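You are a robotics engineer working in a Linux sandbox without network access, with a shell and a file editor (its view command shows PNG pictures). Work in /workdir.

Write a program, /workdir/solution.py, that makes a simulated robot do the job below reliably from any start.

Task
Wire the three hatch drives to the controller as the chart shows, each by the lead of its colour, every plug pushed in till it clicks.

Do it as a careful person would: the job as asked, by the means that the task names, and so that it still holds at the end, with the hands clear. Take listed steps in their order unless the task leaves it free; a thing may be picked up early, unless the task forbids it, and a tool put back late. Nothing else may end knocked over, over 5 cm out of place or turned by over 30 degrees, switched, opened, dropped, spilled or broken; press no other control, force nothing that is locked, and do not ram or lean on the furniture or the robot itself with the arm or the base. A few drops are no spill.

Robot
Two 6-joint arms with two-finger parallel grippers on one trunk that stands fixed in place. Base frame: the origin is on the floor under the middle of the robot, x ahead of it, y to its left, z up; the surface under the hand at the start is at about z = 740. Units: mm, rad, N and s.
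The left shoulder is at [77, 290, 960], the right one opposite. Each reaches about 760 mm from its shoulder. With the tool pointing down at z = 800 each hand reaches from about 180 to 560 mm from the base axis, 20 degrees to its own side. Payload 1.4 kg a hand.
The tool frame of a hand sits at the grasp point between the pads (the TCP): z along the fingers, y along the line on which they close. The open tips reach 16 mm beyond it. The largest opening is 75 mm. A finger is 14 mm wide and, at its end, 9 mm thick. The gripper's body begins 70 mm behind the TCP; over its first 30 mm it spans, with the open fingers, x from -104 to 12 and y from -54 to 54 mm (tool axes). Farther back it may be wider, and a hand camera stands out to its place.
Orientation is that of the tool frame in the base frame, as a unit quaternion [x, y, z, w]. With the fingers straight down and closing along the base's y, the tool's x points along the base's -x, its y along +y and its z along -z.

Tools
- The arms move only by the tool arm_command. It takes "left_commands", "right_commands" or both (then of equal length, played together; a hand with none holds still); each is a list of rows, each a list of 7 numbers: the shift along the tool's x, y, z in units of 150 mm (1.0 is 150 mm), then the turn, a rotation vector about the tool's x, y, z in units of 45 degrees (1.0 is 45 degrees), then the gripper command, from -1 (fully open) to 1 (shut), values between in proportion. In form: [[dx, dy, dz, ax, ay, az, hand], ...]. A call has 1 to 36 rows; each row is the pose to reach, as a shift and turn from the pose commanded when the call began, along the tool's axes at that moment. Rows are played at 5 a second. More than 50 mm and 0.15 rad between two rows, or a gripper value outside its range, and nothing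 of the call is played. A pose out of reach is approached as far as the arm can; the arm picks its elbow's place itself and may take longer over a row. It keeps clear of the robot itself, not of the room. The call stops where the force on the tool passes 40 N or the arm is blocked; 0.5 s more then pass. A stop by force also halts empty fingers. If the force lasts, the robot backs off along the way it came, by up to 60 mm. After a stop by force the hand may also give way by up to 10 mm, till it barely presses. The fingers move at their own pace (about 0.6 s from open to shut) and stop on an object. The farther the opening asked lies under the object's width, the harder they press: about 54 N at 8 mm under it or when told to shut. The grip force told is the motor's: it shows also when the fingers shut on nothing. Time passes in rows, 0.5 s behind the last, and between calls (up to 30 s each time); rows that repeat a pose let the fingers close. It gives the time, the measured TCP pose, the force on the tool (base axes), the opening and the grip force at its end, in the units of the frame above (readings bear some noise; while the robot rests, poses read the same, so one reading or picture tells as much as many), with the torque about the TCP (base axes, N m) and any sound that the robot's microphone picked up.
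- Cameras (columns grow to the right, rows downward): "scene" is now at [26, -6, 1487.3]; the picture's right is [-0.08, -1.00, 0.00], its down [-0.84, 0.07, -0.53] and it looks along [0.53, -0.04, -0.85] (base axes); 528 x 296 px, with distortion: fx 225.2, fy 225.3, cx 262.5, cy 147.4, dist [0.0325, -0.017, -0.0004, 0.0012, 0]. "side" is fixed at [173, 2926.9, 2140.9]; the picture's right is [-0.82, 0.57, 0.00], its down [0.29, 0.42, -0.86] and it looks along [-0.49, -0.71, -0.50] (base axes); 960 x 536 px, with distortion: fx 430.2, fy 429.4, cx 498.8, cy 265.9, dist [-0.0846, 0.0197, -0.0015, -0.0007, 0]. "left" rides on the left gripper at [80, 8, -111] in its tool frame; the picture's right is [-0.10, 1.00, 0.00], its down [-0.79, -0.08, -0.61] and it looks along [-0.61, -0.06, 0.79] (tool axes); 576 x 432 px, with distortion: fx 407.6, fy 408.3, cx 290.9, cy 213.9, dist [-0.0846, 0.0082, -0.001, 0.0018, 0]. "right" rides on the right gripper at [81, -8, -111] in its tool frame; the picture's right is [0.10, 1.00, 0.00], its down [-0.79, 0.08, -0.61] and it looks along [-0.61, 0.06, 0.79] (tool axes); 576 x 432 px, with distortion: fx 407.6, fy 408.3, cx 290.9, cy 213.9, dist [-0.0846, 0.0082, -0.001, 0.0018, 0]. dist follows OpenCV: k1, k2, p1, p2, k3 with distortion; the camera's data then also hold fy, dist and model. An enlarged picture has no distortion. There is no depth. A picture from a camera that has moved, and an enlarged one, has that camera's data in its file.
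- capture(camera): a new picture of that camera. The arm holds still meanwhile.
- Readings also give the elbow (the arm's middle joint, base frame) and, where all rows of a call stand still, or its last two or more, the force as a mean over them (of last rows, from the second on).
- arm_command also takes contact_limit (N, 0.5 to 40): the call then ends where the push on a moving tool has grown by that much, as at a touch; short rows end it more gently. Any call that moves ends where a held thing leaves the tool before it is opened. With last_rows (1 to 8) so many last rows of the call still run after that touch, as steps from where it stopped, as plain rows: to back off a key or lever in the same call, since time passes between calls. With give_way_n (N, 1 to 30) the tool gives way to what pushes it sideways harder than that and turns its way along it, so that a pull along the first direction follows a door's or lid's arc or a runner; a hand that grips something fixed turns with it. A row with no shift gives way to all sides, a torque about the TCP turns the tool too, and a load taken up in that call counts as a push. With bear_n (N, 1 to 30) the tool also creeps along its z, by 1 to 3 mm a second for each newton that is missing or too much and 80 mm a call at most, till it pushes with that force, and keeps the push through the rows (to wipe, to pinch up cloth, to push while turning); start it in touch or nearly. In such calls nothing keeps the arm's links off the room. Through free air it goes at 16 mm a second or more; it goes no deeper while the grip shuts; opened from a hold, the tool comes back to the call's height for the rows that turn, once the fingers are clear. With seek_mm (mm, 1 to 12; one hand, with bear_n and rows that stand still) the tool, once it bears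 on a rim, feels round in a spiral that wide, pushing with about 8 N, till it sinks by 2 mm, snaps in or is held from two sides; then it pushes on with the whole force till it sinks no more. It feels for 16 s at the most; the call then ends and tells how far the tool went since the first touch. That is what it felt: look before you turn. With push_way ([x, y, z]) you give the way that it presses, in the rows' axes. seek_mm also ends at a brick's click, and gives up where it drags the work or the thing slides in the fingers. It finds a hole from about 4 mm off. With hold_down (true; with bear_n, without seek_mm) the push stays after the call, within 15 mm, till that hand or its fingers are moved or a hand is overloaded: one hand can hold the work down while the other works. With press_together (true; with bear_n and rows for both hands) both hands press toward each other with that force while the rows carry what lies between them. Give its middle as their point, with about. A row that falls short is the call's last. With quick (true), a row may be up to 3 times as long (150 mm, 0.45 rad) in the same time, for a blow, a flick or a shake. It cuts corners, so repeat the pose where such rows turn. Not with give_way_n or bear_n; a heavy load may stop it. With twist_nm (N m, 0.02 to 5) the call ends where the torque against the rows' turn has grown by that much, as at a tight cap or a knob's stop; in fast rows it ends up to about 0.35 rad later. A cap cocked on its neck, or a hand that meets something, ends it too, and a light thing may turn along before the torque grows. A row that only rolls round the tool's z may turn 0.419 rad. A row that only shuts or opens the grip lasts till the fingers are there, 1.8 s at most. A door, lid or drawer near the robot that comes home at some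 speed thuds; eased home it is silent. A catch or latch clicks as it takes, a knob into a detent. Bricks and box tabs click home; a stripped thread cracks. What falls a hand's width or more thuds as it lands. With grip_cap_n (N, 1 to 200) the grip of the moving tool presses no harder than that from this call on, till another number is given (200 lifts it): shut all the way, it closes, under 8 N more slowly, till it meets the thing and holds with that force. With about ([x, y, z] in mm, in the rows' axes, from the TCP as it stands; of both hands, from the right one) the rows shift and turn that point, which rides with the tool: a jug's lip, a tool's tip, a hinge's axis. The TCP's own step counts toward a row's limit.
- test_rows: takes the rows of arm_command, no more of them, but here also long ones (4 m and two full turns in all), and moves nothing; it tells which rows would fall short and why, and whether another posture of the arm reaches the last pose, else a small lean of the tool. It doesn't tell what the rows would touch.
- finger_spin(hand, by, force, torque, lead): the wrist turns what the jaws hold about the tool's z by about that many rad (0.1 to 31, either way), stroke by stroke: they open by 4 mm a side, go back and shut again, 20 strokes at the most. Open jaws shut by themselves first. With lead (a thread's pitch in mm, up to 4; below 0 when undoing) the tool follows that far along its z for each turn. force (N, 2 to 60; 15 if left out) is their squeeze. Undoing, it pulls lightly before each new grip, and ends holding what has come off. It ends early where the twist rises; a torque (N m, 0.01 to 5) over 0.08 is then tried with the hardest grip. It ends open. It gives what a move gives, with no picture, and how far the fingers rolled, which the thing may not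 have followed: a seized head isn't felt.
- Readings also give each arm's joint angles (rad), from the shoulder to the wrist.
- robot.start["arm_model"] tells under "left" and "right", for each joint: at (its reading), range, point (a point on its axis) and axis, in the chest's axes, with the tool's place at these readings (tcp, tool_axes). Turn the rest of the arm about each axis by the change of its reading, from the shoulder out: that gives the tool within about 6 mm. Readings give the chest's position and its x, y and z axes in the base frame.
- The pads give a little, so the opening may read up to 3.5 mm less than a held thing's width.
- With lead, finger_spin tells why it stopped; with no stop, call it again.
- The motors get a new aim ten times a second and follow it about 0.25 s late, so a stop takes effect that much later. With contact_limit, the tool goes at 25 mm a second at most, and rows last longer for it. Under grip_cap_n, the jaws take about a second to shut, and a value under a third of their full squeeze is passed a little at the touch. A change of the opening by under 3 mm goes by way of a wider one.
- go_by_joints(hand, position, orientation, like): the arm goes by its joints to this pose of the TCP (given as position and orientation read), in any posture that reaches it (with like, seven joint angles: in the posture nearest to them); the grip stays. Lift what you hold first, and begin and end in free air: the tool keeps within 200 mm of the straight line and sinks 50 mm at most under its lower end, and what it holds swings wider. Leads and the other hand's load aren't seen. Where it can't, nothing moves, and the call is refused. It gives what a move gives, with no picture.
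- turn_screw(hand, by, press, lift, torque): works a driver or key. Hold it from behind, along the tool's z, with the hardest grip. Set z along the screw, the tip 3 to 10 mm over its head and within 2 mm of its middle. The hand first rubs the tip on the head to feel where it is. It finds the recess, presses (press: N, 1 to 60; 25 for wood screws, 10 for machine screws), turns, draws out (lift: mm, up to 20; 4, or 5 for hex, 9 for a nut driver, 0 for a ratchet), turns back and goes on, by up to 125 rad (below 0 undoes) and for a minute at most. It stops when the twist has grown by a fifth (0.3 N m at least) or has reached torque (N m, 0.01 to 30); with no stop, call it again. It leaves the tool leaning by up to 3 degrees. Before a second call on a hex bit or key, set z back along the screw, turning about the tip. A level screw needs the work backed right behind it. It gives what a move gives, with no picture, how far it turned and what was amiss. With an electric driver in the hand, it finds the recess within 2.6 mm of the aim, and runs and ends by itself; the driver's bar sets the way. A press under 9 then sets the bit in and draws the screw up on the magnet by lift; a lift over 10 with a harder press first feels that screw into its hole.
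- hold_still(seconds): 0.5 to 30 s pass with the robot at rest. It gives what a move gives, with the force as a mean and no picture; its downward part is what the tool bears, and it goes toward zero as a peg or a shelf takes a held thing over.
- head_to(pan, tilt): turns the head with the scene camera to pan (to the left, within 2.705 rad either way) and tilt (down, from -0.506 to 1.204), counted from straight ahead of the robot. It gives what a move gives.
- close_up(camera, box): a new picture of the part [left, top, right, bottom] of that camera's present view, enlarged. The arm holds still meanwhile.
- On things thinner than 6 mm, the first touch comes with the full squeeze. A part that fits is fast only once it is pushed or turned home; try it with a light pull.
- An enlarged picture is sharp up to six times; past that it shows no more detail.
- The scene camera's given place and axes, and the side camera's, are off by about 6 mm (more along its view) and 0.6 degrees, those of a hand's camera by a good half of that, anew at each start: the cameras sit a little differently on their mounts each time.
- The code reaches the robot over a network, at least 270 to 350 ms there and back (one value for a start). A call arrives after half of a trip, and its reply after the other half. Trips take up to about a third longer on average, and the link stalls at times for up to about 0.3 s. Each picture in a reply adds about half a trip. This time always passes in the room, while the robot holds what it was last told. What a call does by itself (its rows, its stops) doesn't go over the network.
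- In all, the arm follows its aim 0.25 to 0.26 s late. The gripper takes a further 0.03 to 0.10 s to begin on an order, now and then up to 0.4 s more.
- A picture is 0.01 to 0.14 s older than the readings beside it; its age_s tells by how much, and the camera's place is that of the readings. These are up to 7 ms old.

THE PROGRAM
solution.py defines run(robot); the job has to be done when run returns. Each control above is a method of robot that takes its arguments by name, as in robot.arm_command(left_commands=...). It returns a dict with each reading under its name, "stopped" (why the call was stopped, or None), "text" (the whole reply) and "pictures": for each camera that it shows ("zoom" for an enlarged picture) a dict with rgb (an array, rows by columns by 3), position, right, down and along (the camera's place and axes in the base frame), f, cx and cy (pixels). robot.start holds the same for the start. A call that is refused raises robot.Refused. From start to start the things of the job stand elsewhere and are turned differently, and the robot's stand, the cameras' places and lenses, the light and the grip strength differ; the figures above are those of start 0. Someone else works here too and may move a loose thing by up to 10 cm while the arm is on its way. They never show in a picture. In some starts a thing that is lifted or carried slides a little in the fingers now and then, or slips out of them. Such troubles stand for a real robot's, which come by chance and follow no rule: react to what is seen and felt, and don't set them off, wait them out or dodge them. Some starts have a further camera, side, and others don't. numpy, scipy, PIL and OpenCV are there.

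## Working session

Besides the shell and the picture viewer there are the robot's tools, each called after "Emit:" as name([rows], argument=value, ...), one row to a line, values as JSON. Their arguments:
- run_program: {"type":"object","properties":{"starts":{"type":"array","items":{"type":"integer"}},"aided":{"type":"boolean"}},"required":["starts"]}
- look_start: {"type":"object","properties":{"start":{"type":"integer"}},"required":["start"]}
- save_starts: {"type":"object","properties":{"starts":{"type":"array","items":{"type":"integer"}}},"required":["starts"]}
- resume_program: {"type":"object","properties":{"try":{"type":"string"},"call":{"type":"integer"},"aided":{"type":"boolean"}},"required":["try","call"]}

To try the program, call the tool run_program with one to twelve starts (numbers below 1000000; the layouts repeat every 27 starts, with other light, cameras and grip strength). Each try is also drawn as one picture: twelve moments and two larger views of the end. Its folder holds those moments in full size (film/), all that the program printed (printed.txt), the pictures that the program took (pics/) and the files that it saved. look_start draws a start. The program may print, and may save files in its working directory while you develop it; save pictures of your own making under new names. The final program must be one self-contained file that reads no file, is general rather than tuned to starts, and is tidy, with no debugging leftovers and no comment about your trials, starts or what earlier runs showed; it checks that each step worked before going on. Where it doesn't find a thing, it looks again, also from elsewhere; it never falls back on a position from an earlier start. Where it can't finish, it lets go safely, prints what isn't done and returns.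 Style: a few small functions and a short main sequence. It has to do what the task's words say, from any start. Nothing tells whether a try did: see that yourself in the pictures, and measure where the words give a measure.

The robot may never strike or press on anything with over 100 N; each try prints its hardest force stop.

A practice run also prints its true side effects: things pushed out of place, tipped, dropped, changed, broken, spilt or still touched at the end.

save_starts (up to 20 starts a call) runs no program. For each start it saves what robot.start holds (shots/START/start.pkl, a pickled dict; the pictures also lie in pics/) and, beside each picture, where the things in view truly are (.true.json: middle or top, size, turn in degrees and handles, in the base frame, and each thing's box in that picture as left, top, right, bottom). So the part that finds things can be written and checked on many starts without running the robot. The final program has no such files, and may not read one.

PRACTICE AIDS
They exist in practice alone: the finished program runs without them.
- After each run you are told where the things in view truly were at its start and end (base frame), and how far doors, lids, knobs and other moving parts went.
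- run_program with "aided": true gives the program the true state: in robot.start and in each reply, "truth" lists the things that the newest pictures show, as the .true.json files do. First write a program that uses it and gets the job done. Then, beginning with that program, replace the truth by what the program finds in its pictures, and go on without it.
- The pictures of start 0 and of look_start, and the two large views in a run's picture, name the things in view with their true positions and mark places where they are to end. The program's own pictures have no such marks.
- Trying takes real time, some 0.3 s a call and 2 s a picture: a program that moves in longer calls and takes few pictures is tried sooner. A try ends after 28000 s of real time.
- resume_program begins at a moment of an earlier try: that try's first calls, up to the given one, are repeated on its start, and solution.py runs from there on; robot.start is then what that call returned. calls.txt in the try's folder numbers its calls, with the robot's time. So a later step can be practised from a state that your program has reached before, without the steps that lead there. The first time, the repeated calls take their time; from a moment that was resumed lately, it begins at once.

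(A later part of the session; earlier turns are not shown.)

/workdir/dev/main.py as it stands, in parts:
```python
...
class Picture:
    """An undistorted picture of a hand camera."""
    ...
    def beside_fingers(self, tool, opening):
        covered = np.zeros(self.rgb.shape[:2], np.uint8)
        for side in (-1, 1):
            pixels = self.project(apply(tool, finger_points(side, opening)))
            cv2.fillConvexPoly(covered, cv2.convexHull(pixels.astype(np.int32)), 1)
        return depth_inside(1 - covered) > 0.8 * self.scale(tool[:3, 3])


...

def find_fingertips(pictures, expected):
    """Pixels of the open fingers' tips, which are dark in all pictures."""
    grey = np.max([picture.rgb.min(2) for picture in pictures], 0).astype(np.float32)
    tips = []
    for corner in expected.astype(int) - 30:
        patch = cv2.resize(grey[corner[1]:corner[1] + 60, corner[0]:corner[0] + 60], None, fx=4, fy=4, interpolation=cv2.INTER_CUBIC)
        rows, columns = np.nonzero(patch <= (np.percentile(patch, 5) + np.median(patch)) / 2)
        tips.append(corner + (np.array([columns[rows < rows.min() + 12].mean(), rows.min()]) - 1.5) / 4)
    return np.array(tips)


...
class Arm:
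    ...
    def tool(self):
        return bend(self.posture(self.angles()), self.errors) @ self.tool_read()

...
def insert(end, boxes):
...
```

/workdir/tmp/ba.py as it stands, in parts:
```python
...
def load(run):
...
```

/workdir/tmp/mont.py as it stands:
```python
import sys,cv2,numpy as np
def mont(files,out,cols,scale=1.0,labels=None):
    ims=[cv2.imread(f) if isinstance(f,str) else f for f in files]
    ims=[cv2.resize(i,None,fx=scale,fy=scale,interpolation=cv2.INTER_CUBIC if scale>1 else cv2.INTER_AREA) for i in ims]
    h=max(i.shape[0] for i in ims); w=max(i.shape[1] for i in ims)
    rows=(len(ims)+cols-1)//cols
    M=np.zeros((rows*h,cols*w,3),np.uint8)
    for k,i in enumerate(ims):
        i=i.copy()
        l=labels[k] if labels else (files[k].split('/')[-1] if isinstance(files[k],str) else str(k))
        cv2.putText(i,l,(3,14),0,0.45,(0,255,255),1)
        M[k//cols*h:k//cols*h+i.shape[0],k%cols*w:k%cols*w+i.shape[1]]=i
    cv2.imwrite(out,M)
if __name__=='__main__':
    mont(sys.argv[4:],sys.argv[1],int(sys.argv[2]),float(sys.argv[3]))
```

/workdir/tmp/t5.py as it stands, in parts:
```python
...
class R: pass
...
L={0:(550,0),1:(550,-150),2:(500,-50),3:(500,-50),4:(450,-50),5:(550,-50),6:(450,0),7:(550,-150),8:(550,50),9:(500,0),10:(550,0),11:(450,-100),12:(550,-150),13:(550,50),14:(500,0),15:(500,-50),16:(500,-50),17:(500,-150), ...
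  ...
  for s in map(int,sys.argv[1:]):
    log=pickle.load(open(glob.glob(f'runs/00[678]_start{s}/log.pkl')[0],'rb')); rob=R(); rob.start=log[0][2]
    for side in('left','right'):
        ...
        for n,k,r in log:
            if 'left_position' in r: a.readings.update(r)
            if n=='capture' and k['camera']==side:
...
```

View /workdir/tmp/m.png

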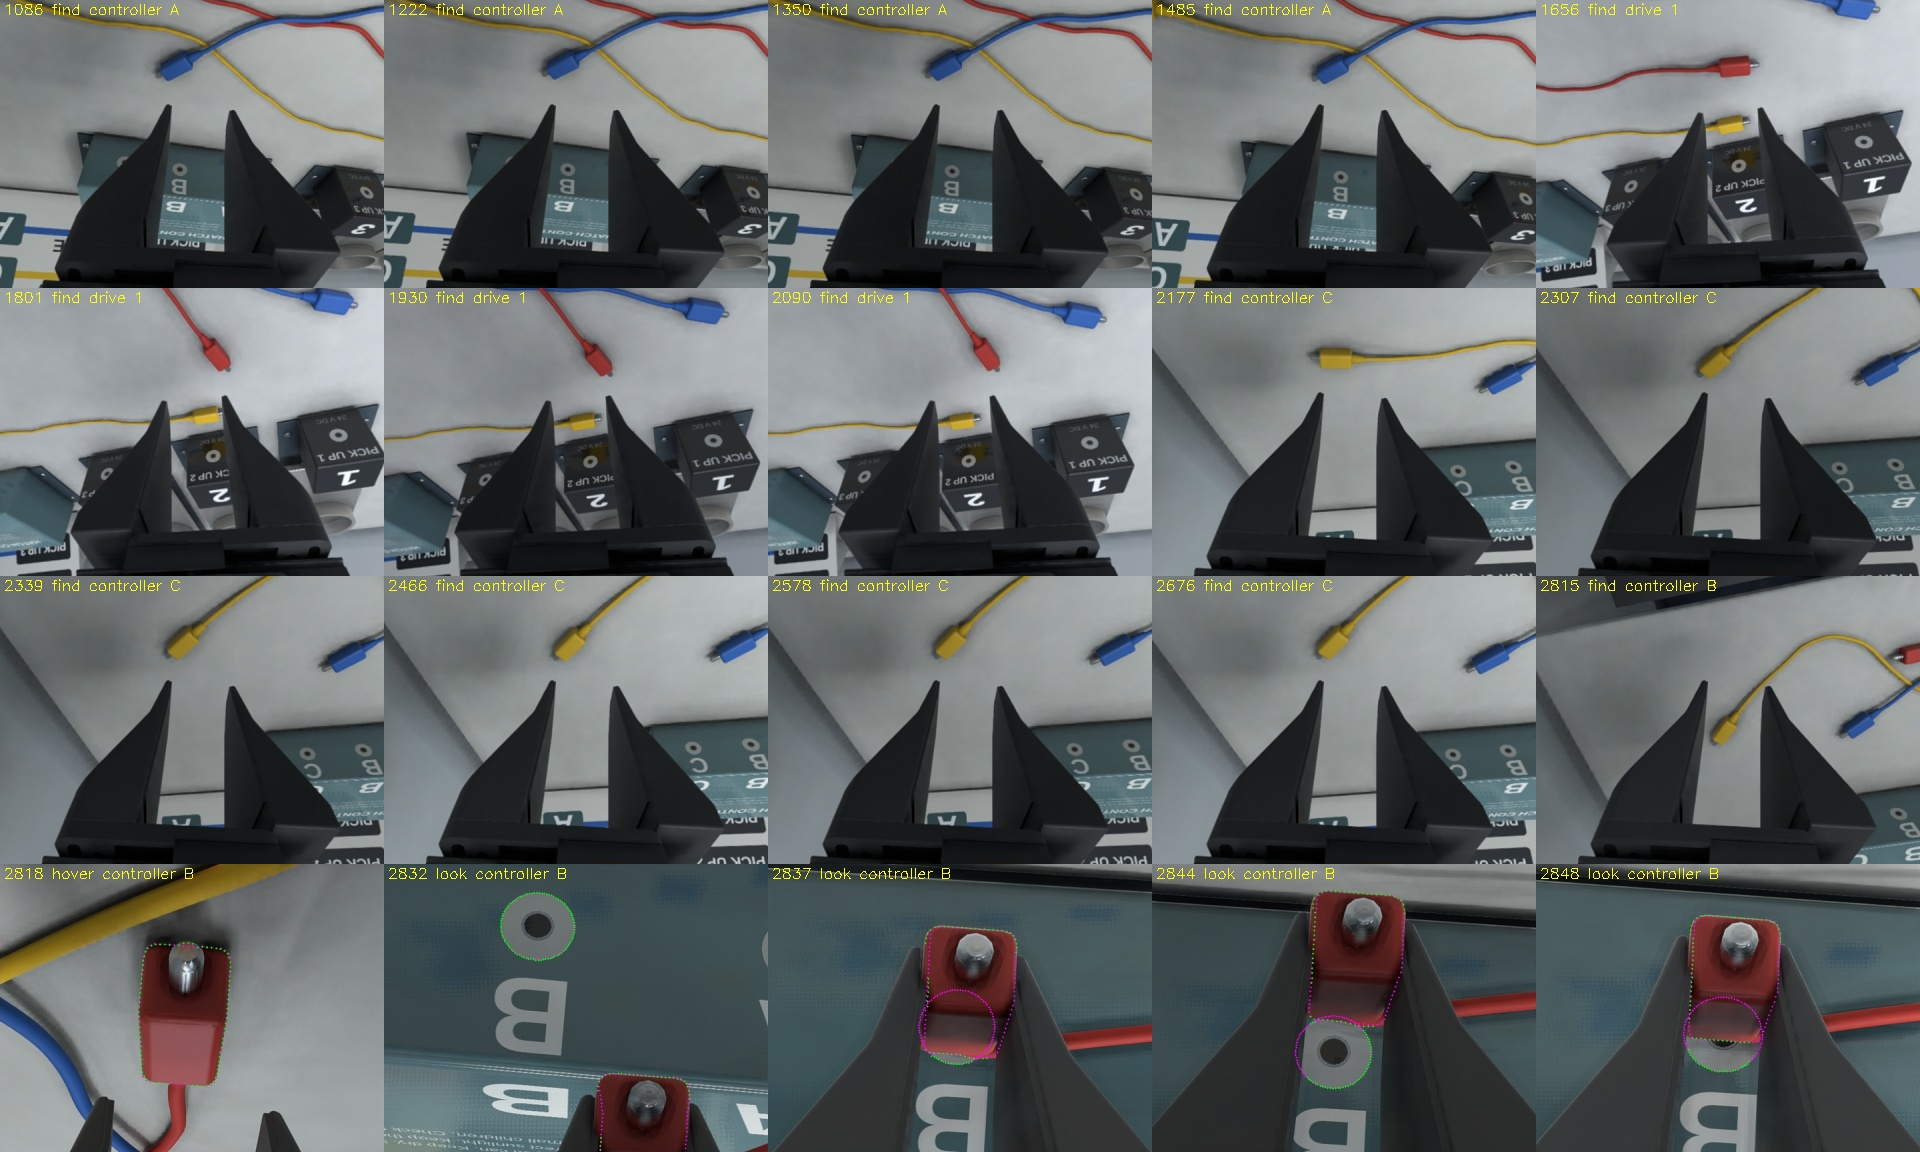

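```bash
cd /workdir && cat > tmp/map.py <<'E'
import sys,pickle,glob; sys.path.insert(0,'dev'); sys.path.insert(0,'tmp')
from main import *
from t5 import L,R
from mont import mont
ims=[]
for s in map(int,sys.argv[1:]):
    log=pickle.load(open(glob.glob(f'runs/00[678]_start{s}/log.pkl')[0],'rb')); rob=R(); rob.start=log[0][2]
    print(s,L[s],[l for n,k,r in log for l in r.get('text','').splitlines() if 'lean' in l])
    S=[]
    for side in('left','right'):
        a=Arm(rob,side)
        for n,k,r in log:
            if 'left_position' in r: a.readings.update(r)
            if n=='capture' and k['camera']==side:
                p=Picture(r['pictures'][side],a)
                M=np.array([[0,-2.,800],[-2,0,800],[0,0,740],[0,0,1]]); H=p.lens@(inv(p.pose)@M)[:3]
                free=p.beside_fingers(a.tool(),75).astype('u1'); free[300:]=0
                w=lambda im:cv2.warpPerspective(im,H,(800,380),flags=cv2.INTER_LINEAR|cv2.WARP_INVERSE_MAP)
                im=w(p.rgb).astype('f4'); u,v=np.meshgrid(np.arange(800),np.arange(380)); im[(w(free)==0)|(H[2,0]*u+H[2,1]*v+H[2,2]<0)]=np.nan; S.append(im)
    im=np.nan_to_num(np.nanmedian(S,0)).astype('u1')[...,::-1].copy()
    for y in range(-700,701,100): cv2.line(im,((800-y)//2,0),((800-y)//2,380),(0,255,0),1); cv2.putText(im,str(y),((800-y)//2+2,375),0,.35,(0,255,255))
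    for x in range(100,800,100): cv2.line(im,(0,(800-x)//2),(800,(800-x)//2),(0,255,0),1); cv2.putText(im,str(x),(2,(800-x)//2-2),0,.35,(0,255,255))
    ims.append(im)
mont(ims,'tmp/m.png',2,1.15,[f'{s} {L[int(s)]}' for s in sys.argv[1:]])
E
python3 tmp/map.py 0 8 19 12 4 11 2>/dev/null
```

```text
0 (550, 0) []
8 (550, 50) []
19 (450, 50) []
12 (550, -150) []
4 (450, -50) []
11 (450, -100) []
```

View /workdir/tmp/m.png

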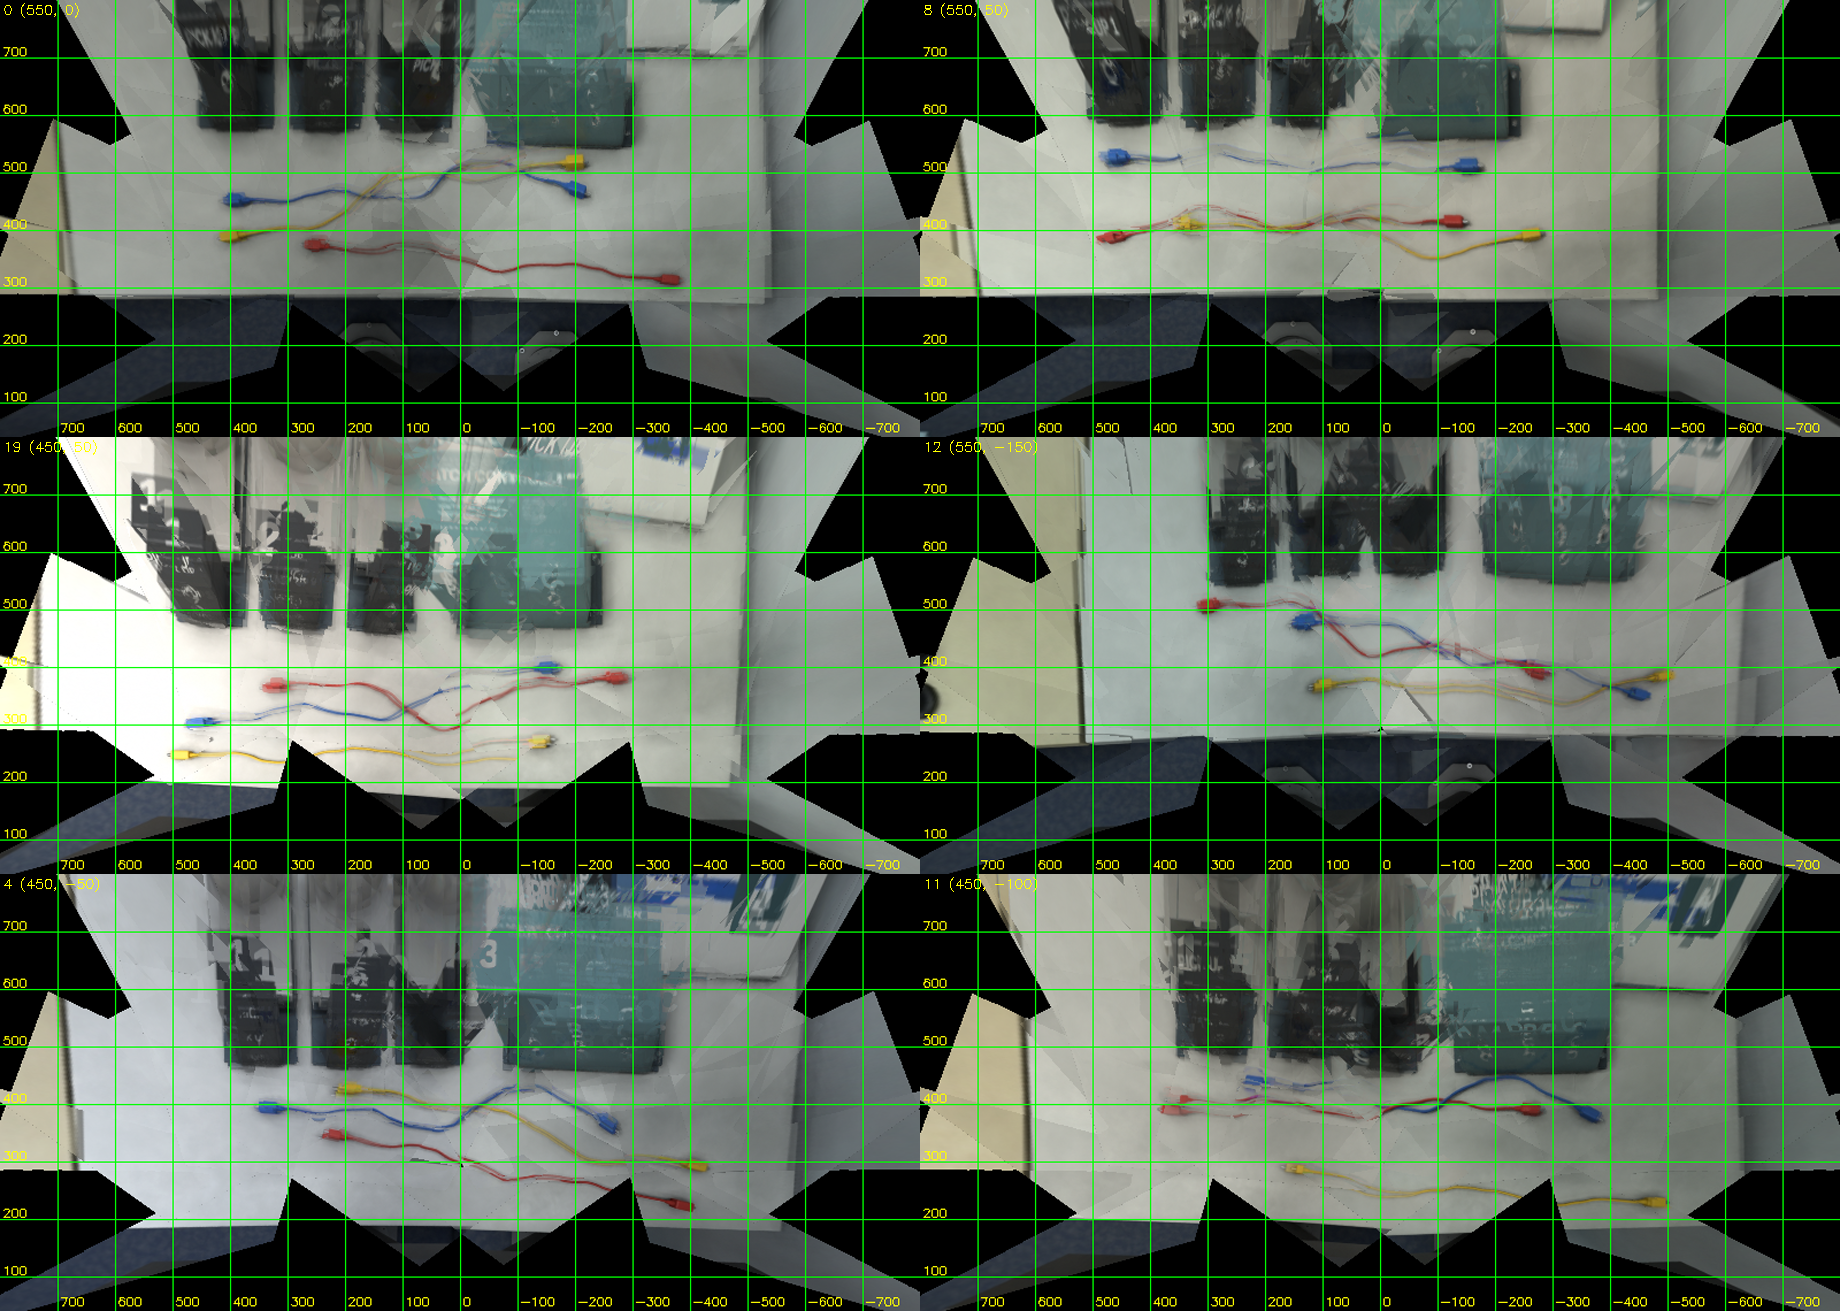

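```bash
cd /workdir; ls; ls dev tmp runs; sed -n 1,430p dev/main.py
```

```text
dev
pics
runs
shots
solution.py
start0
tmp
dev:
__pycache__
base.py
build.sh
core.py
dbg.py
det0.py
kin.py
main.py
proxy.py
replay.py

runs:
004_start0
005_start0
005_start11
005_start2
005_start22
006_start0
006_start1
006_start10
006_start11
006_start2
006_start3
006_start4
006_start5
006_start6
006_start7
006_start8
006_start9
007_start12
007_start13
007_start14
007_start15
007_start16
007_start17
007_start18
007_start19
007_start20
007_start21
007_start22
007_start23
008_start24
008_start25
008_start26
009_start0
010_start0
011_start0
012_start0
013_start0
014_start0
015_start0
016_start0
017_start0
018_start0
018_start1
018_start11
018_start12
018_start19
018_start2
018_start21
018_start24
018_start4
018_start6
018_start7
018_start8
019_start0
019_start4

tmp:
allx.pkl
ba.pkl
ba.py
ba2.py
ba3.py
ba4.py
ba5.py
ba_out.pkl
err.py
face.py
feas.py
fing.py
fric.py
hands.png
layouts.pkl
m.png
m2.png
map.py
mont.py
poses.pkl
poses.py
reach.py
scenes0.png
scenes1.png
scenes2.png
stiff.py
sysid.pkl
sysid.py
t1.py
t2.py
t3.py
t4.py
t5.py
tips.py
"""Wire three hatch drives to their controller as the chart shows, guided by the two hand cameras.

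Poses are 4 x 4 matrices in the base frame and lengths are in mm. A plug's frame lies in the middle of its body, with x
toward the pin. A hold is a plug's pose in the tool frame. The left hand serves the drives, the right the controller.
"""
from collections import namedtuple
from dataclasses import dataclass
from itertools import accumulate, combinations, product

import cv2
import numpy as np
from numpy.linalg import inv, norm
from scipy import ndimage
from scipy.spatial.transform import Rotation
import sys; sys.path.insert(0, "/workdir/dev"); import dbg  #D

TABLE = 740.0
PLUG_LEVEL = TABLE + 7.5
SOCKET_LEVEL = TABLE + 42
BOX_TOP = TABLE + 80
TRAVEL_LEVEL = BOX_TOP + 32
COLOURS = ("red", "yellow", "blue")
RING_RADIUS = 9.0
BODY, BODY_EDGE = np.array([15, 7.5, 7.5]), 2.0
GRIP_POINT = np.array([-7, 0, -4.5])  # where the fingertips' rear corners go, in the plug's frame
FINGERTIP = np.array([6.0, 0, 16])  # those corners in the tool frame
CLEAR_RAY = np.array([-0.41, 0, 0.912])  # a line of sight of the hand camera that passes the fingers
JOINTS = [0, 1, 3, 4, 5, 6]
FRICTION = np.radians([0.29, 0.7, 0.6, 0.45, 0.37, 0.35])  # how far each joint trails its command
STIFFNESS = np.array([80e3, 80e3, 80e3, 10e3, 10e3, 10e3])  # N mm per rad
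SURVEY = [(290, 250, 990, 0, 0), (290, 250, 990, 0, 25), (290, 250, 990, 0, 50), (300, 330, 950, 35, 5),
          (380, 150, 920, -10, 25), (380, 330, 900, 0, 35), (330, 250, 900, 80, 20), (280, 200, 930, -30, -10)]
MORE_SURVEY = [(340, y, 900, 0, pitch) for pitch in (30, 20) for y in (420, 300, 180, 60)]
TABLE_MAP = np.array([[1.0, 0, 120], [0, 1, -650], [0, 0, PLUG_LEVEL], [0, 0, 1]])  # map pixel to table point
TABLE_MAP_SIZE = (580, 1300)


class Trouble(Exception):
    """A step did not work."""


# Geometry

def turn(vector):
    vector = np.asarray(vector, float)
    angle = norm(vector, axis=-1)[..., None, None] + 1e-12
    cross = np.cross(np.eye(3), vector[..., None, :]) / angle
    return np.eye(3) + np.sin(angle) * cross + (1 - np.cos(angle)) * cross @ cross


def turn_vector(pose):
    return Rotation.from_matrix(pose[:3, :3]).as_rotvec()


def rigid(shift, axes=np.eye(3)):
    pose = np.zeros(np.shape(shift)[:-1] + (4, 4))
    pose[..., :3, :3], pose[..., :3, 3], pose[..., 3, 3] = axes, shift, 1
    return pose


def frame(position, yaw=0.0, pitch=0.0, roll=0.0):
    yaw, pitch, roll = np.radians([yaw, pitch, roll])
    return rigid(position, turn([0, 0, yaw]) @ turn([0, -pitch, 0]) @ turn([roll, 0, 0]))


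def hand(position, yaw=0.0, pitch=0.0):
    """Tool pose with the fingers leaning forward from straight down by pitch."""
    return frame(position, yaw, pitch) * [-1, 1, -1, 1]


def grasp(pitch, skew=0.0):
    """Tool pose in the frame of a plug that is gripped from behind and above."""
    return hand(GRIP_POINT, skew, pitch) @ rigid(-FINGERTIP)


def raised(pose, height):
    return rigid([0, 0, height]) @ pose


def overhead(pose):
    return raised(pose, max(0, TRAVEL_LEVEL - pose[2, 3]))


def heading(pose):
    return np.degrees(np.arctan2(pose[1, 0], pose[0, 0]))


def apply(pose, points):
    return (pose[..., :3, :3] @ np.asarray(points, float)[..., None])[..., 0] + pose[..., :3, 3]


def chain(pivots, turns):
    """Motion of each link when the joints at these pivots turn by these rotation vectors."""
    steps = rigid(pivots) @ rigid(0 * pivots, turn(turns)) @ rigid(-pivots)
    return np.array(list(accumulate(np.moveaxis(steps, -3, 0), np.matmul)))


def minimise(misfit, x, rounds):
    """Robust Gauss-Newton; misfit gives the errors of the measurements and of the priors, in standard deviations."""
    for left in range(rounds, 0, -1):
        errors, priors = misfit(x)
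        both = np.r_[errors, priors]
        slopes = np.array([(np.concatenate(misfit(x + step)) - both) * 1e3 for step in 1e-3 * np.eye(len(x))]).T
        weights = np.r_[1 / np.hypot(1, errors / (2 * left)), np.ones(len(priors))]
        x = x - np.linalg.lstsq(slopes * weights[:, None], both * weights, rcond=None)[0]
    return x


def body_points():
    ways = np.array([frame([0, 0, 0], yaw, pitch)[:3, 0] for yaw, pitch in product(range(5, 360, 10), range(-85, 90, 10))])
    return np.sign(ways) * (BODY - BODY_EDGE) + BODY_EDGE * ways


def finger_points(side, opening):
    tip, root = np.array([[6, 0, 16], [6, 7, 16], [-5, 7, 16], [-5, 0, 16]]), np.array([[12, 0, -62], [12, 20, -62], [-95, 20, -62], [-95, 0, -62]])
    return (np.linspace(tip, root, 40).reshape(-1, 3) + [0, opening / 2, 0]) * [1, side, 1]


BODY_POINTS = body_points()
RING_POINTS = turn(np.radians(np.arange(0, 360, 5))[:, None] * [1, 0, 0]) @ [0, 0, RING_RADIUS]
HOUSING_POINTS = np.array([*product(np.linspace(-104, 12, 9), np.linspace(-54, 54, 7), (-70, -100)), *product((40, 70, 100), (-28, 0, 28), (-92, -130))])


def clearance(tool, opening, boxes):
    points = apply(tool, np.r_[finger_points(1, opening), finger_points(-1, opening), HOUSING_POINTS])[:, None]
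    return np.maximum(boxes[:, 0] - points, points - boxes[:, 1]).max(2).min()


# Pictures

def camera_pose(data):
    return rigid(data["position"], np.array([data["right"], data["down"], data["along"]]).T)


class Picture:
    """An undistorted picture of a hand camera."""

    def __init__(self, data, arm):
        self.rgb = data["rgb"]
        self.lens = np.array([[data["f"], 0, data["cx"]], [0, data["f"], data["cy"]], [0, 0, 1]])
        if "dist" in data:
            given = self.lens + np.diag([0, data["fy"] - data["f"], 0])
            self.rgb = cv2.undistort(self.rgb, given, np.array(data["dist"], float), None, self.lens)
        self.posture, self.pose_read = arm.posture(arm.angles()), camera_pose(data)
        self.pose = true_camera(self.posture, self.pose_read, arm.errors)

    def project(self, points):
        local = apply(inv(self.pose), points) @ self.lens.T
        return local[..., :2] / local[..., 2:]

    def scale(self, point):
        """Pixels to the mm at that point; negative behind the camera."""
        return self.lens[0, 0] / apply(inv(self.pose), point)[2]

    def on_level(self, pixel, level):
        ray = self.pose[:3, :3] @ inv(self.lens) @ [*pixel, 1]
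        return self.pose[:3, 3] + ray * (level - self.pose[2, 3]) / ray[2]

    def table_map(self, image):
        to_pixel = self.lens @ (inv(self.pose) @ TABLE_MAP)[:3]
        return cv2.warpPerspective(image, to_pixel, TABLE_MAP_SIZE, flags=cv2.INTER_LINEAR | cv2.WARP_INVERSE_MAP)

    def channels(self):
        return cv2.GaussianBlur(self.rgb.astype(np.float32), (0, 0), 0.7).transpose(2, 0, 1) + 4

    def chroma(self, colour):
        r, g, b = self.channels()
        if colour == "red":
            return (r - np.maximum(g, b)) * (g - b < 0.25 * r)
        if colour == "yellow":
            return (np.minimum(r, 1.15 * g) - b) * (g - b > 0.25 * r) * (r > 0.9 * g)
        return 1.3 * (b - np.maximum(1.1 * r, g)) * (r < 0.6 * b)

    def mask(self, colour):
        return (self.chroma(colour) > 0.3 * np.maximum(self.channels().max(0), 45)).astype(np.uint8)

    def beside_fingers(self, tool, opening):
        covered = np.zeros(self.rgb.shape[:2], np.uint8)
        for side in (-1, 1):
            pixels = self.project(apply(tool, finger_points(side, opening)))
            cv2.fillConvexPoly(covered, cv2.convexHull(pixels.astype(np.int32)), 1)
        return depth_inside(1 - covered) > 0.8 * self.scale(tool[:3, 3])


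def depth_inside(mask):
    return cv2.distanceTransform(mask.astype(np.uint8), cv2.DIST_L2, 5)


def sample(image, pixels):
    return ndimage.map_coordinates(image.astype(np.float32), [pixels[..., 1], pixels[..., 0]], order=1, mode="nearest")


def outline(pixels, count=90):
    """Weights that blend the pixels into places spread round their hull, and the outward normals there."""
    first = cv2.convexHull(pixels.astype(np.float32), returnPoints=False)[:, 0]
    second = np.roll(first, -1)
    sides = pixels[second] - pixels[first]
    lengths = np.r_[0, np.cumsum(norm(sides, axis=1))]
    share, side = np.modf(np.interp((np.arange(count) + 0.5) / count * lengths[-1], lengths, np.arange(len(lengths))))
    side = side.astype(int)
    return np.c_[first[side], second[side]], np.c_[1 - share, share], sides[side, ::-1] * [1, -1] / norm(sides[side], axis=1)[:, None]


def fit_shape(picture, image, shape, pose_of, spread, reach, trusted):
    """Fit the outline of a convex shape to where image falls off. Gives its pose and the share of outline found."""
    x = np.zeros(len(spread))
    scale = picture.scale(pose_of(x)[:3, 3])
    blur = max(1.0, 0.15 * scale)
    for span in np.geomspace(reach, 0.5, 6):
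        pairs, weights, normals = outline(picture.project(apply(pose_of(x), shape)))
        points = (shape[pairs] * weights[..., None]).sum(1)
        rim = picture.project(apply(pose_of(x), points))
        offsets = np.arange(-span * scale - 2 * blur, span * scale + 2 * blur, blur / 4)
        lines = rim[:, None] + normals[:, None] * offsets[:, None]
        fall = -10 * ndimage.gaussian_filter1d(sample(image, lines), 4, order=1, mode="nearest") * sample(trusted, lines)
        best = (fall * np.exp(-0.5 * (offsets / offsets[-1]) ** 2)).argmax(1)
        seen = fall[np.arange(len(best)), best] > 0.08
        edges = rim + normals * offsets[best, None]

        def misfit(x):
            gaps = ((edges - picture.project(apply(pose_of(x), points))) * normals).sum(1)
            return gaps[seen] / max(0.5, 0.3 * span * scale), x / spread
        x = minimise(misfit, x, 2)
    dbg.fit(picture, picture.project(apply(pose_of(x), points)), edges[seen], (np.abs(misfit(x)[0]) < 2.5).sum() / len(seen))  #D
    return pose_of(x), (np.abs(misfit(x)[0]) < 2.5).sum() / len(seen)


def fit_plug(picture, colour, guess, spread, reach, trusted=True):
    """Refine a plug's pose; spread tells how unsure its x, y, z, yaw, pitch and roll are."""
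    chroma, mask = picture.chroma(colour), picture.mask(colour)
    if not mask.any():
        return guess, 0.0
    trusted = trusted & (depth_inside(mask) < 1 + 1.2 * picture.scale(guess[:3, 3]))
    image = chroma / np.percentile(chroma[mask > 0], 70)
    return fit_shape(picture, image, BODY_POINTS, lambda x: guess @ frame(x[:3], *x[3:]), spread, reach, trusted)


def fit_ring(picture, guess, spread, reach, trusted):
    for colour in COLOURS:
        trusted = trusted & (depth_inside(1 - picture.mask(colour)) > 0.8 * picture.scale(guess))
    image = np.log(picture.channels().min(0) + 10)
    pose, share = fit_shape(picture, image, RING_POINTS, lambda x: rigid(guess + x), spread, reach, trusted)
    return pose[:3, 3], share


def find_plugs(picture, colour):
    """Poses of the plugs of that colour that lie on the table, the best seen first."""
    room = depth_inside(picture.table_map(picture.mask(colour) * 255) > 127)
    labels, count = ndimage.label(room > 6.2)
    ways = np.radians(np.arange(0, 360, 3))
    tails = -np.arange(12, 30)[:, None, None] * np.c_[np.cos(ways), np.sin(ways)]
    found = []
    for label in range(1, count + 1):
        core = np.argwhere(labels == label)
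        if 8 < len(core) < 500:
            middle = np.average(core, 0, room[tuple(core.T)] - 6)[::-1]
            yaw = np.degrees(ways[sample(room, middle + tails).sum(0).argmax()])
            guess = frame((TABLE_MAP @ [*middle, 1])[:3], yaw)
            if picture.scale(guess[:3, 3]) > 0:
                found.append(fit_plug(picture, colour, guess, [5, 5, 0.3, 15, 0.1, 0.1], 3))
    return [plug for plug, share in sorted(found, key=lambda fit: -fit[1]) if share > 0.55]


def ring_between(outer, hole):
    """Middle and radius of the ring that these two contours bound, if they do."""
    if len(outer) < 48 or not 0.04 < cv2.contourArea(hole) / cv2.contourArea(outer) < 0.32:
        return None
    centre, size, angle = cv2.fitEllipse(outer)
    to_circle = 2 * turn([0, 0, np.radians(angle)])[:2, :2] / np.maximum(size, 1e-3)
    rim, inner = ((contour[:, 0] - centre) @ to_circle for contour in (outer, hole))
    big, small = (norm(points - points.mean(0), axis=1) for points in (rim, inner))
    if big.std() < 0.035 and small.std() < 0.16 * small.mean() and norm(inner.mean(0)) < 0.13:
        return np.r_[centre, max(size) / 2]
    return None


def find_rings(picture):
    """Pixels of the light rings round the sockets."""
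    grey = cv2.resize(picture.channels().mean(0), None, fx=3, fy=3, interpolation=cv2.INTER_CUBIC)
    groups = []
    for level in np.geomspace(28, 204, 22):
        contours, links = cv2.findContours((grey > level).astype(np.uint8), cv2.RETR_CCOMP, cv2.CHAIN_APPROX_NONE)
        for hole, link in zip(contours, links[0] if contours else []):
            ring = ring_between(contours[link[3]], hole) if link[3] >= 0 else None
            if ring is not None:
                group = next((group for group in groups if norm(group[0][:2] - ring[:2]) < ring[2] / 2), None)
                groups.append([ring]) if group is None else group.append(ring)
    rings = [(np.median(group, 0) - [1, 1, 0]) / 3 for group in groups]
    return [ring[:2] for ring in rings if 0.8 < ring[2] / picture.scale(picture.on_level(ring[:2], SOCKET_LEVEL)) / RING_RADIUS < 1.35]


def find_fingertips(pictures, expected):
    """Pixels of the open fingers' tips, which are dark in all pictures."""
    grey = np.max([picture.rgb.min(2) for picture in pictures], 0).astype(np.float32)
    tips = []
    for corner in expected.astype(int) - 30:
        patch = cv2.resize(grey[corner[1]:corner[1] + 60, corner[0]:corner[0] + 60], None, fx=4, fy=4, interpolation=cv2.INTER_CUBIC)
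        rows, columns = np.nonzero(patch <= (np.percentile(patch, 5) + np.median(patch)) / 2)
        tips.append(corner + (np.array([columns[rows < rows.min() + 12].mean(), rows.min()]) - 1.5) / 4)
    return np.array(tips)


# The chart

def find_bar(picture, colour):
    """Right end and run of the chart's line of that colour. The hand camera sees the chart upside down."""
    labels, count = ndimage.label(picture.mask(colour))
    for label in np.argsort(-np.bincount(labels.ravel())[1:])[:4] + 1:
        pixels = np.argwhere(labels == label)[:, ::-1].astype(np.float32)
        middle, size, angle = cv2.minAreaRect(pixels)
        run = turn([0, 0, np.radians(angle)])[:2, np.argmax(size)] * max(size)
        if 50 < max(size) and 6 * min(size) < max(size) < 30 * min(size) and len(pixels) > 0.65 * np.prod(size) and abs(run[1]) < abs(run[0]):
            run *= -np.sign(run[0])
            return middle + run / 2, run
    raise Trouble(f"no {colour} line seen on the chart")


def read_letter(picture, end, run):
    """The letter on the tile at the end of a line, told by how many holes it has."""
    down, right = np.mgrid[-0.24:0.24:96j, -0.06:0.54:120j][..., None]
    patch = sample(picture.channels()[0], end + right * run + down * run[::-1] * [-1, 1]).clip(0, 255).astype(np.uint8)
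    light = patch > cv2.threshold(patch, 0, 1, cv2.THRESH_OTSU)[0]
    labels, _ = ndimage.label(light)
    sizes = np.bincount(labels.ravel())
    sizes[np.r_[0, labels[0], labels[-1], labels[:, 0], labels[:, -1]]] = 0
    letter = labels == sizes.argmax()
    holes = (np.bincount(ndimage.label(ndimage.binary_fill_holes(letter) & ~letter)[0].ravel())[1:] > 0.015 * sizes.max()).sum()
    dbg.patch(patch)  #D
    if not 200 < sizes.max() < 2000 or holes > 2:
        raise Trouble("a letter of the chart is not clear")
    return "CAB"[holes]


def read_chart(arm, controller):
    """Colour and controller socket for drives 1, 2 and 3."""
    for aside, distance, pitch in product((-70, -140, 0, 80), (560, 500), (45, 38)):
        spot = controller + [250, aside, 75]
        if arm.face(spot, distance, [pitch], 0):
            picture = arm.zoom(spot, 480)
            dbg.show(picture, "chart")  #D
            try:
                rows = sorted(((colour, *find_bar(picture, colour)) for colour in COLOURS), key=lambda row: -row[1][1])
                chart = [(colour, read_letter(picture, end, run)) for colour, end, run in rows]
            except Trouble:
                continue
            if len({letter for _, letter in chart}) == 3:
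                return chart
    raise Trouble("the chart could not be read")


# The arms. Their errors are 6 joint offsets, 4 sags, 6 joint gains, and the shift and turn of the camera on its mount.

Posture = namedtuple("Posture", "angles pivots spindles tool loads")
USUAL_ERRORS = np.r_[[0] * 6, 0.02, 0.08, 0.4, 0.2, [0] * 12]
ERROR_SPREAD = np.r_[1.5, 2.5, 2.5, 3, 2, 2.5, 0.1, 0.2, 0.6, 0.5, [1] * 6, 2.5, 2.5, 6, 0.3, 0.3, 0.3]
MIDDLE_ANGLES = np.array([0, 0.8, 1.0, 1.1, 1.57, 0])


def bend(posture, errors):
    """The motion that takes a pose of the hand as read to the true one."""
    sag = np.r_[0, errors[6:10], 0] * (posture.loads - [0, 7, 4.5, 0, 0, 0])
    slips = np.radians(errors[:6] + sag + errors[10:16] * (posture.angles - [0, 0.4, 1.3, 1, 1.57, 0]))
    return chain(posture.pivots, posture.spindles * slips[..., None])[-1]


def mount_error(errors):
    return rigid(errors[16:19], turn(np.radians(errors[19:])))


def true_camera(posture, pose_read, errors):
    return bend(posture, errors) @ pose_read @ mount_error(errors)


class Arm:
    def __init__(self, robot, side):
        self.robot, self.side, self.readings = robot, side, dict(robot.start)
        self.sign = 1 if side == "left" else -1
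        model, chest = robot.start["arm_model"][side], np.array(robot.start["chest position"])
        self.at, self.limits, pivots, self.spindles = (np.array(model[key])[JOINTS] for key in ("at", "range", "point", "axis"))
        self.pivots, self.home = pivots + chest, rigid(model["tcp"] + chest, np.array(model["tool_axes"]).T)
        self.camera = robot.start["pictures"][side]
        self.mount = inv(self.tool_read()) @ camera_pose(self.camera)
        self.errors, self.aim, self.opening, self.hold = USUAL_ERRORS, self.tool_read(), 75, None

    def read(self, name):
        return self.readings[f"{self.side}_{name}"]

    def angles(self):
        return np.array(self.read("joint angles"))[JOINTS]

    def tool_read(self):
        return rigid(self.read("position"), Rotation.from_quat(self.read("orientation")).as_matrix())

    def tool(self):
        return bend(self.posture(self.angles()), self.errors) @ self.tool_read()

    def posture(self, angles):
        links = chain(self.pivots, self.spindles * (angles - self.at)[:, None])
        pivots, spindles, tool = apply(links, self.pivots), apply(links, self.spindles) - links[:, :3, 3], links[-1] @ self.home
        masses = np.array([(pivots[1] + pivots[2]) / 2, (pivots[2] + pivots[3]) / 2, pivots[4], pivots[5], 0.6 * pivots[5] + 0.4 * tool[:3, 3]])
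        levers = np.cross(masses - pivots[:, None], [0, 0, -1]) @ spindles[..., None]
        return Posture(angles, pivots, spindles, tool, np.triu(levers[..., 0], -1) @ [0.012, 0.01, 0.004, 0.004, 0.007])

    def solve(self, tool_read, angles=MIDDLE_ANGLES):
        for _ in range(30):
            now = self.posture(angles)
            gap = np.r_[tool_read[:3, 3] - now.tool[:3, 3], 200 * turn_vector(tool_read @ inv(now.tool))]
            if np.abs(gap).max() < 0.02:
                break
            slopes = np.c_[np.cross(now.spindles, now.tool[:3, 3] - now.pivots), 200 * now.spindles]
            step = np.linalg.solve(slopes @ slopes.T + 25 * np.eye(6), slopes @ gap)
            angles = np.clip(angles + step * min(1, 0.5 / np.abs(step).max()), *self.limits.T)
        return angles

    def angles_for(self, tool):
        """Joint readings at which the tool truly stands at that pose."""
        angles = self.solve(tool)
        for _ in range(3):
            angles = self.solve(inv(bend(self.posture(angles), self.errors)) @ tool, angles)
        return angles

    def reaches(self, tool, margin=0.05):
        posture = self.posture(self.angles_for(tool))
        return norm((bend(posture, self.errors) @ posture.tool - tool)[:3]) < 1 and np.abs(posture.angles[:, None] - self.limits).min() > margin

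    def play(self, poses):
        """Command these poses, given as the arm reads them, and tell whether the call ran to its end."""
        steps = inv(self.aim) @ np.array(poses)
        rows = [np.r_[step[:3, 3] / 150, turn_vector(step) / (np.pi / 4), 1 - 2 * self.opening / 75].tolist() for step in steps]
        try:
```

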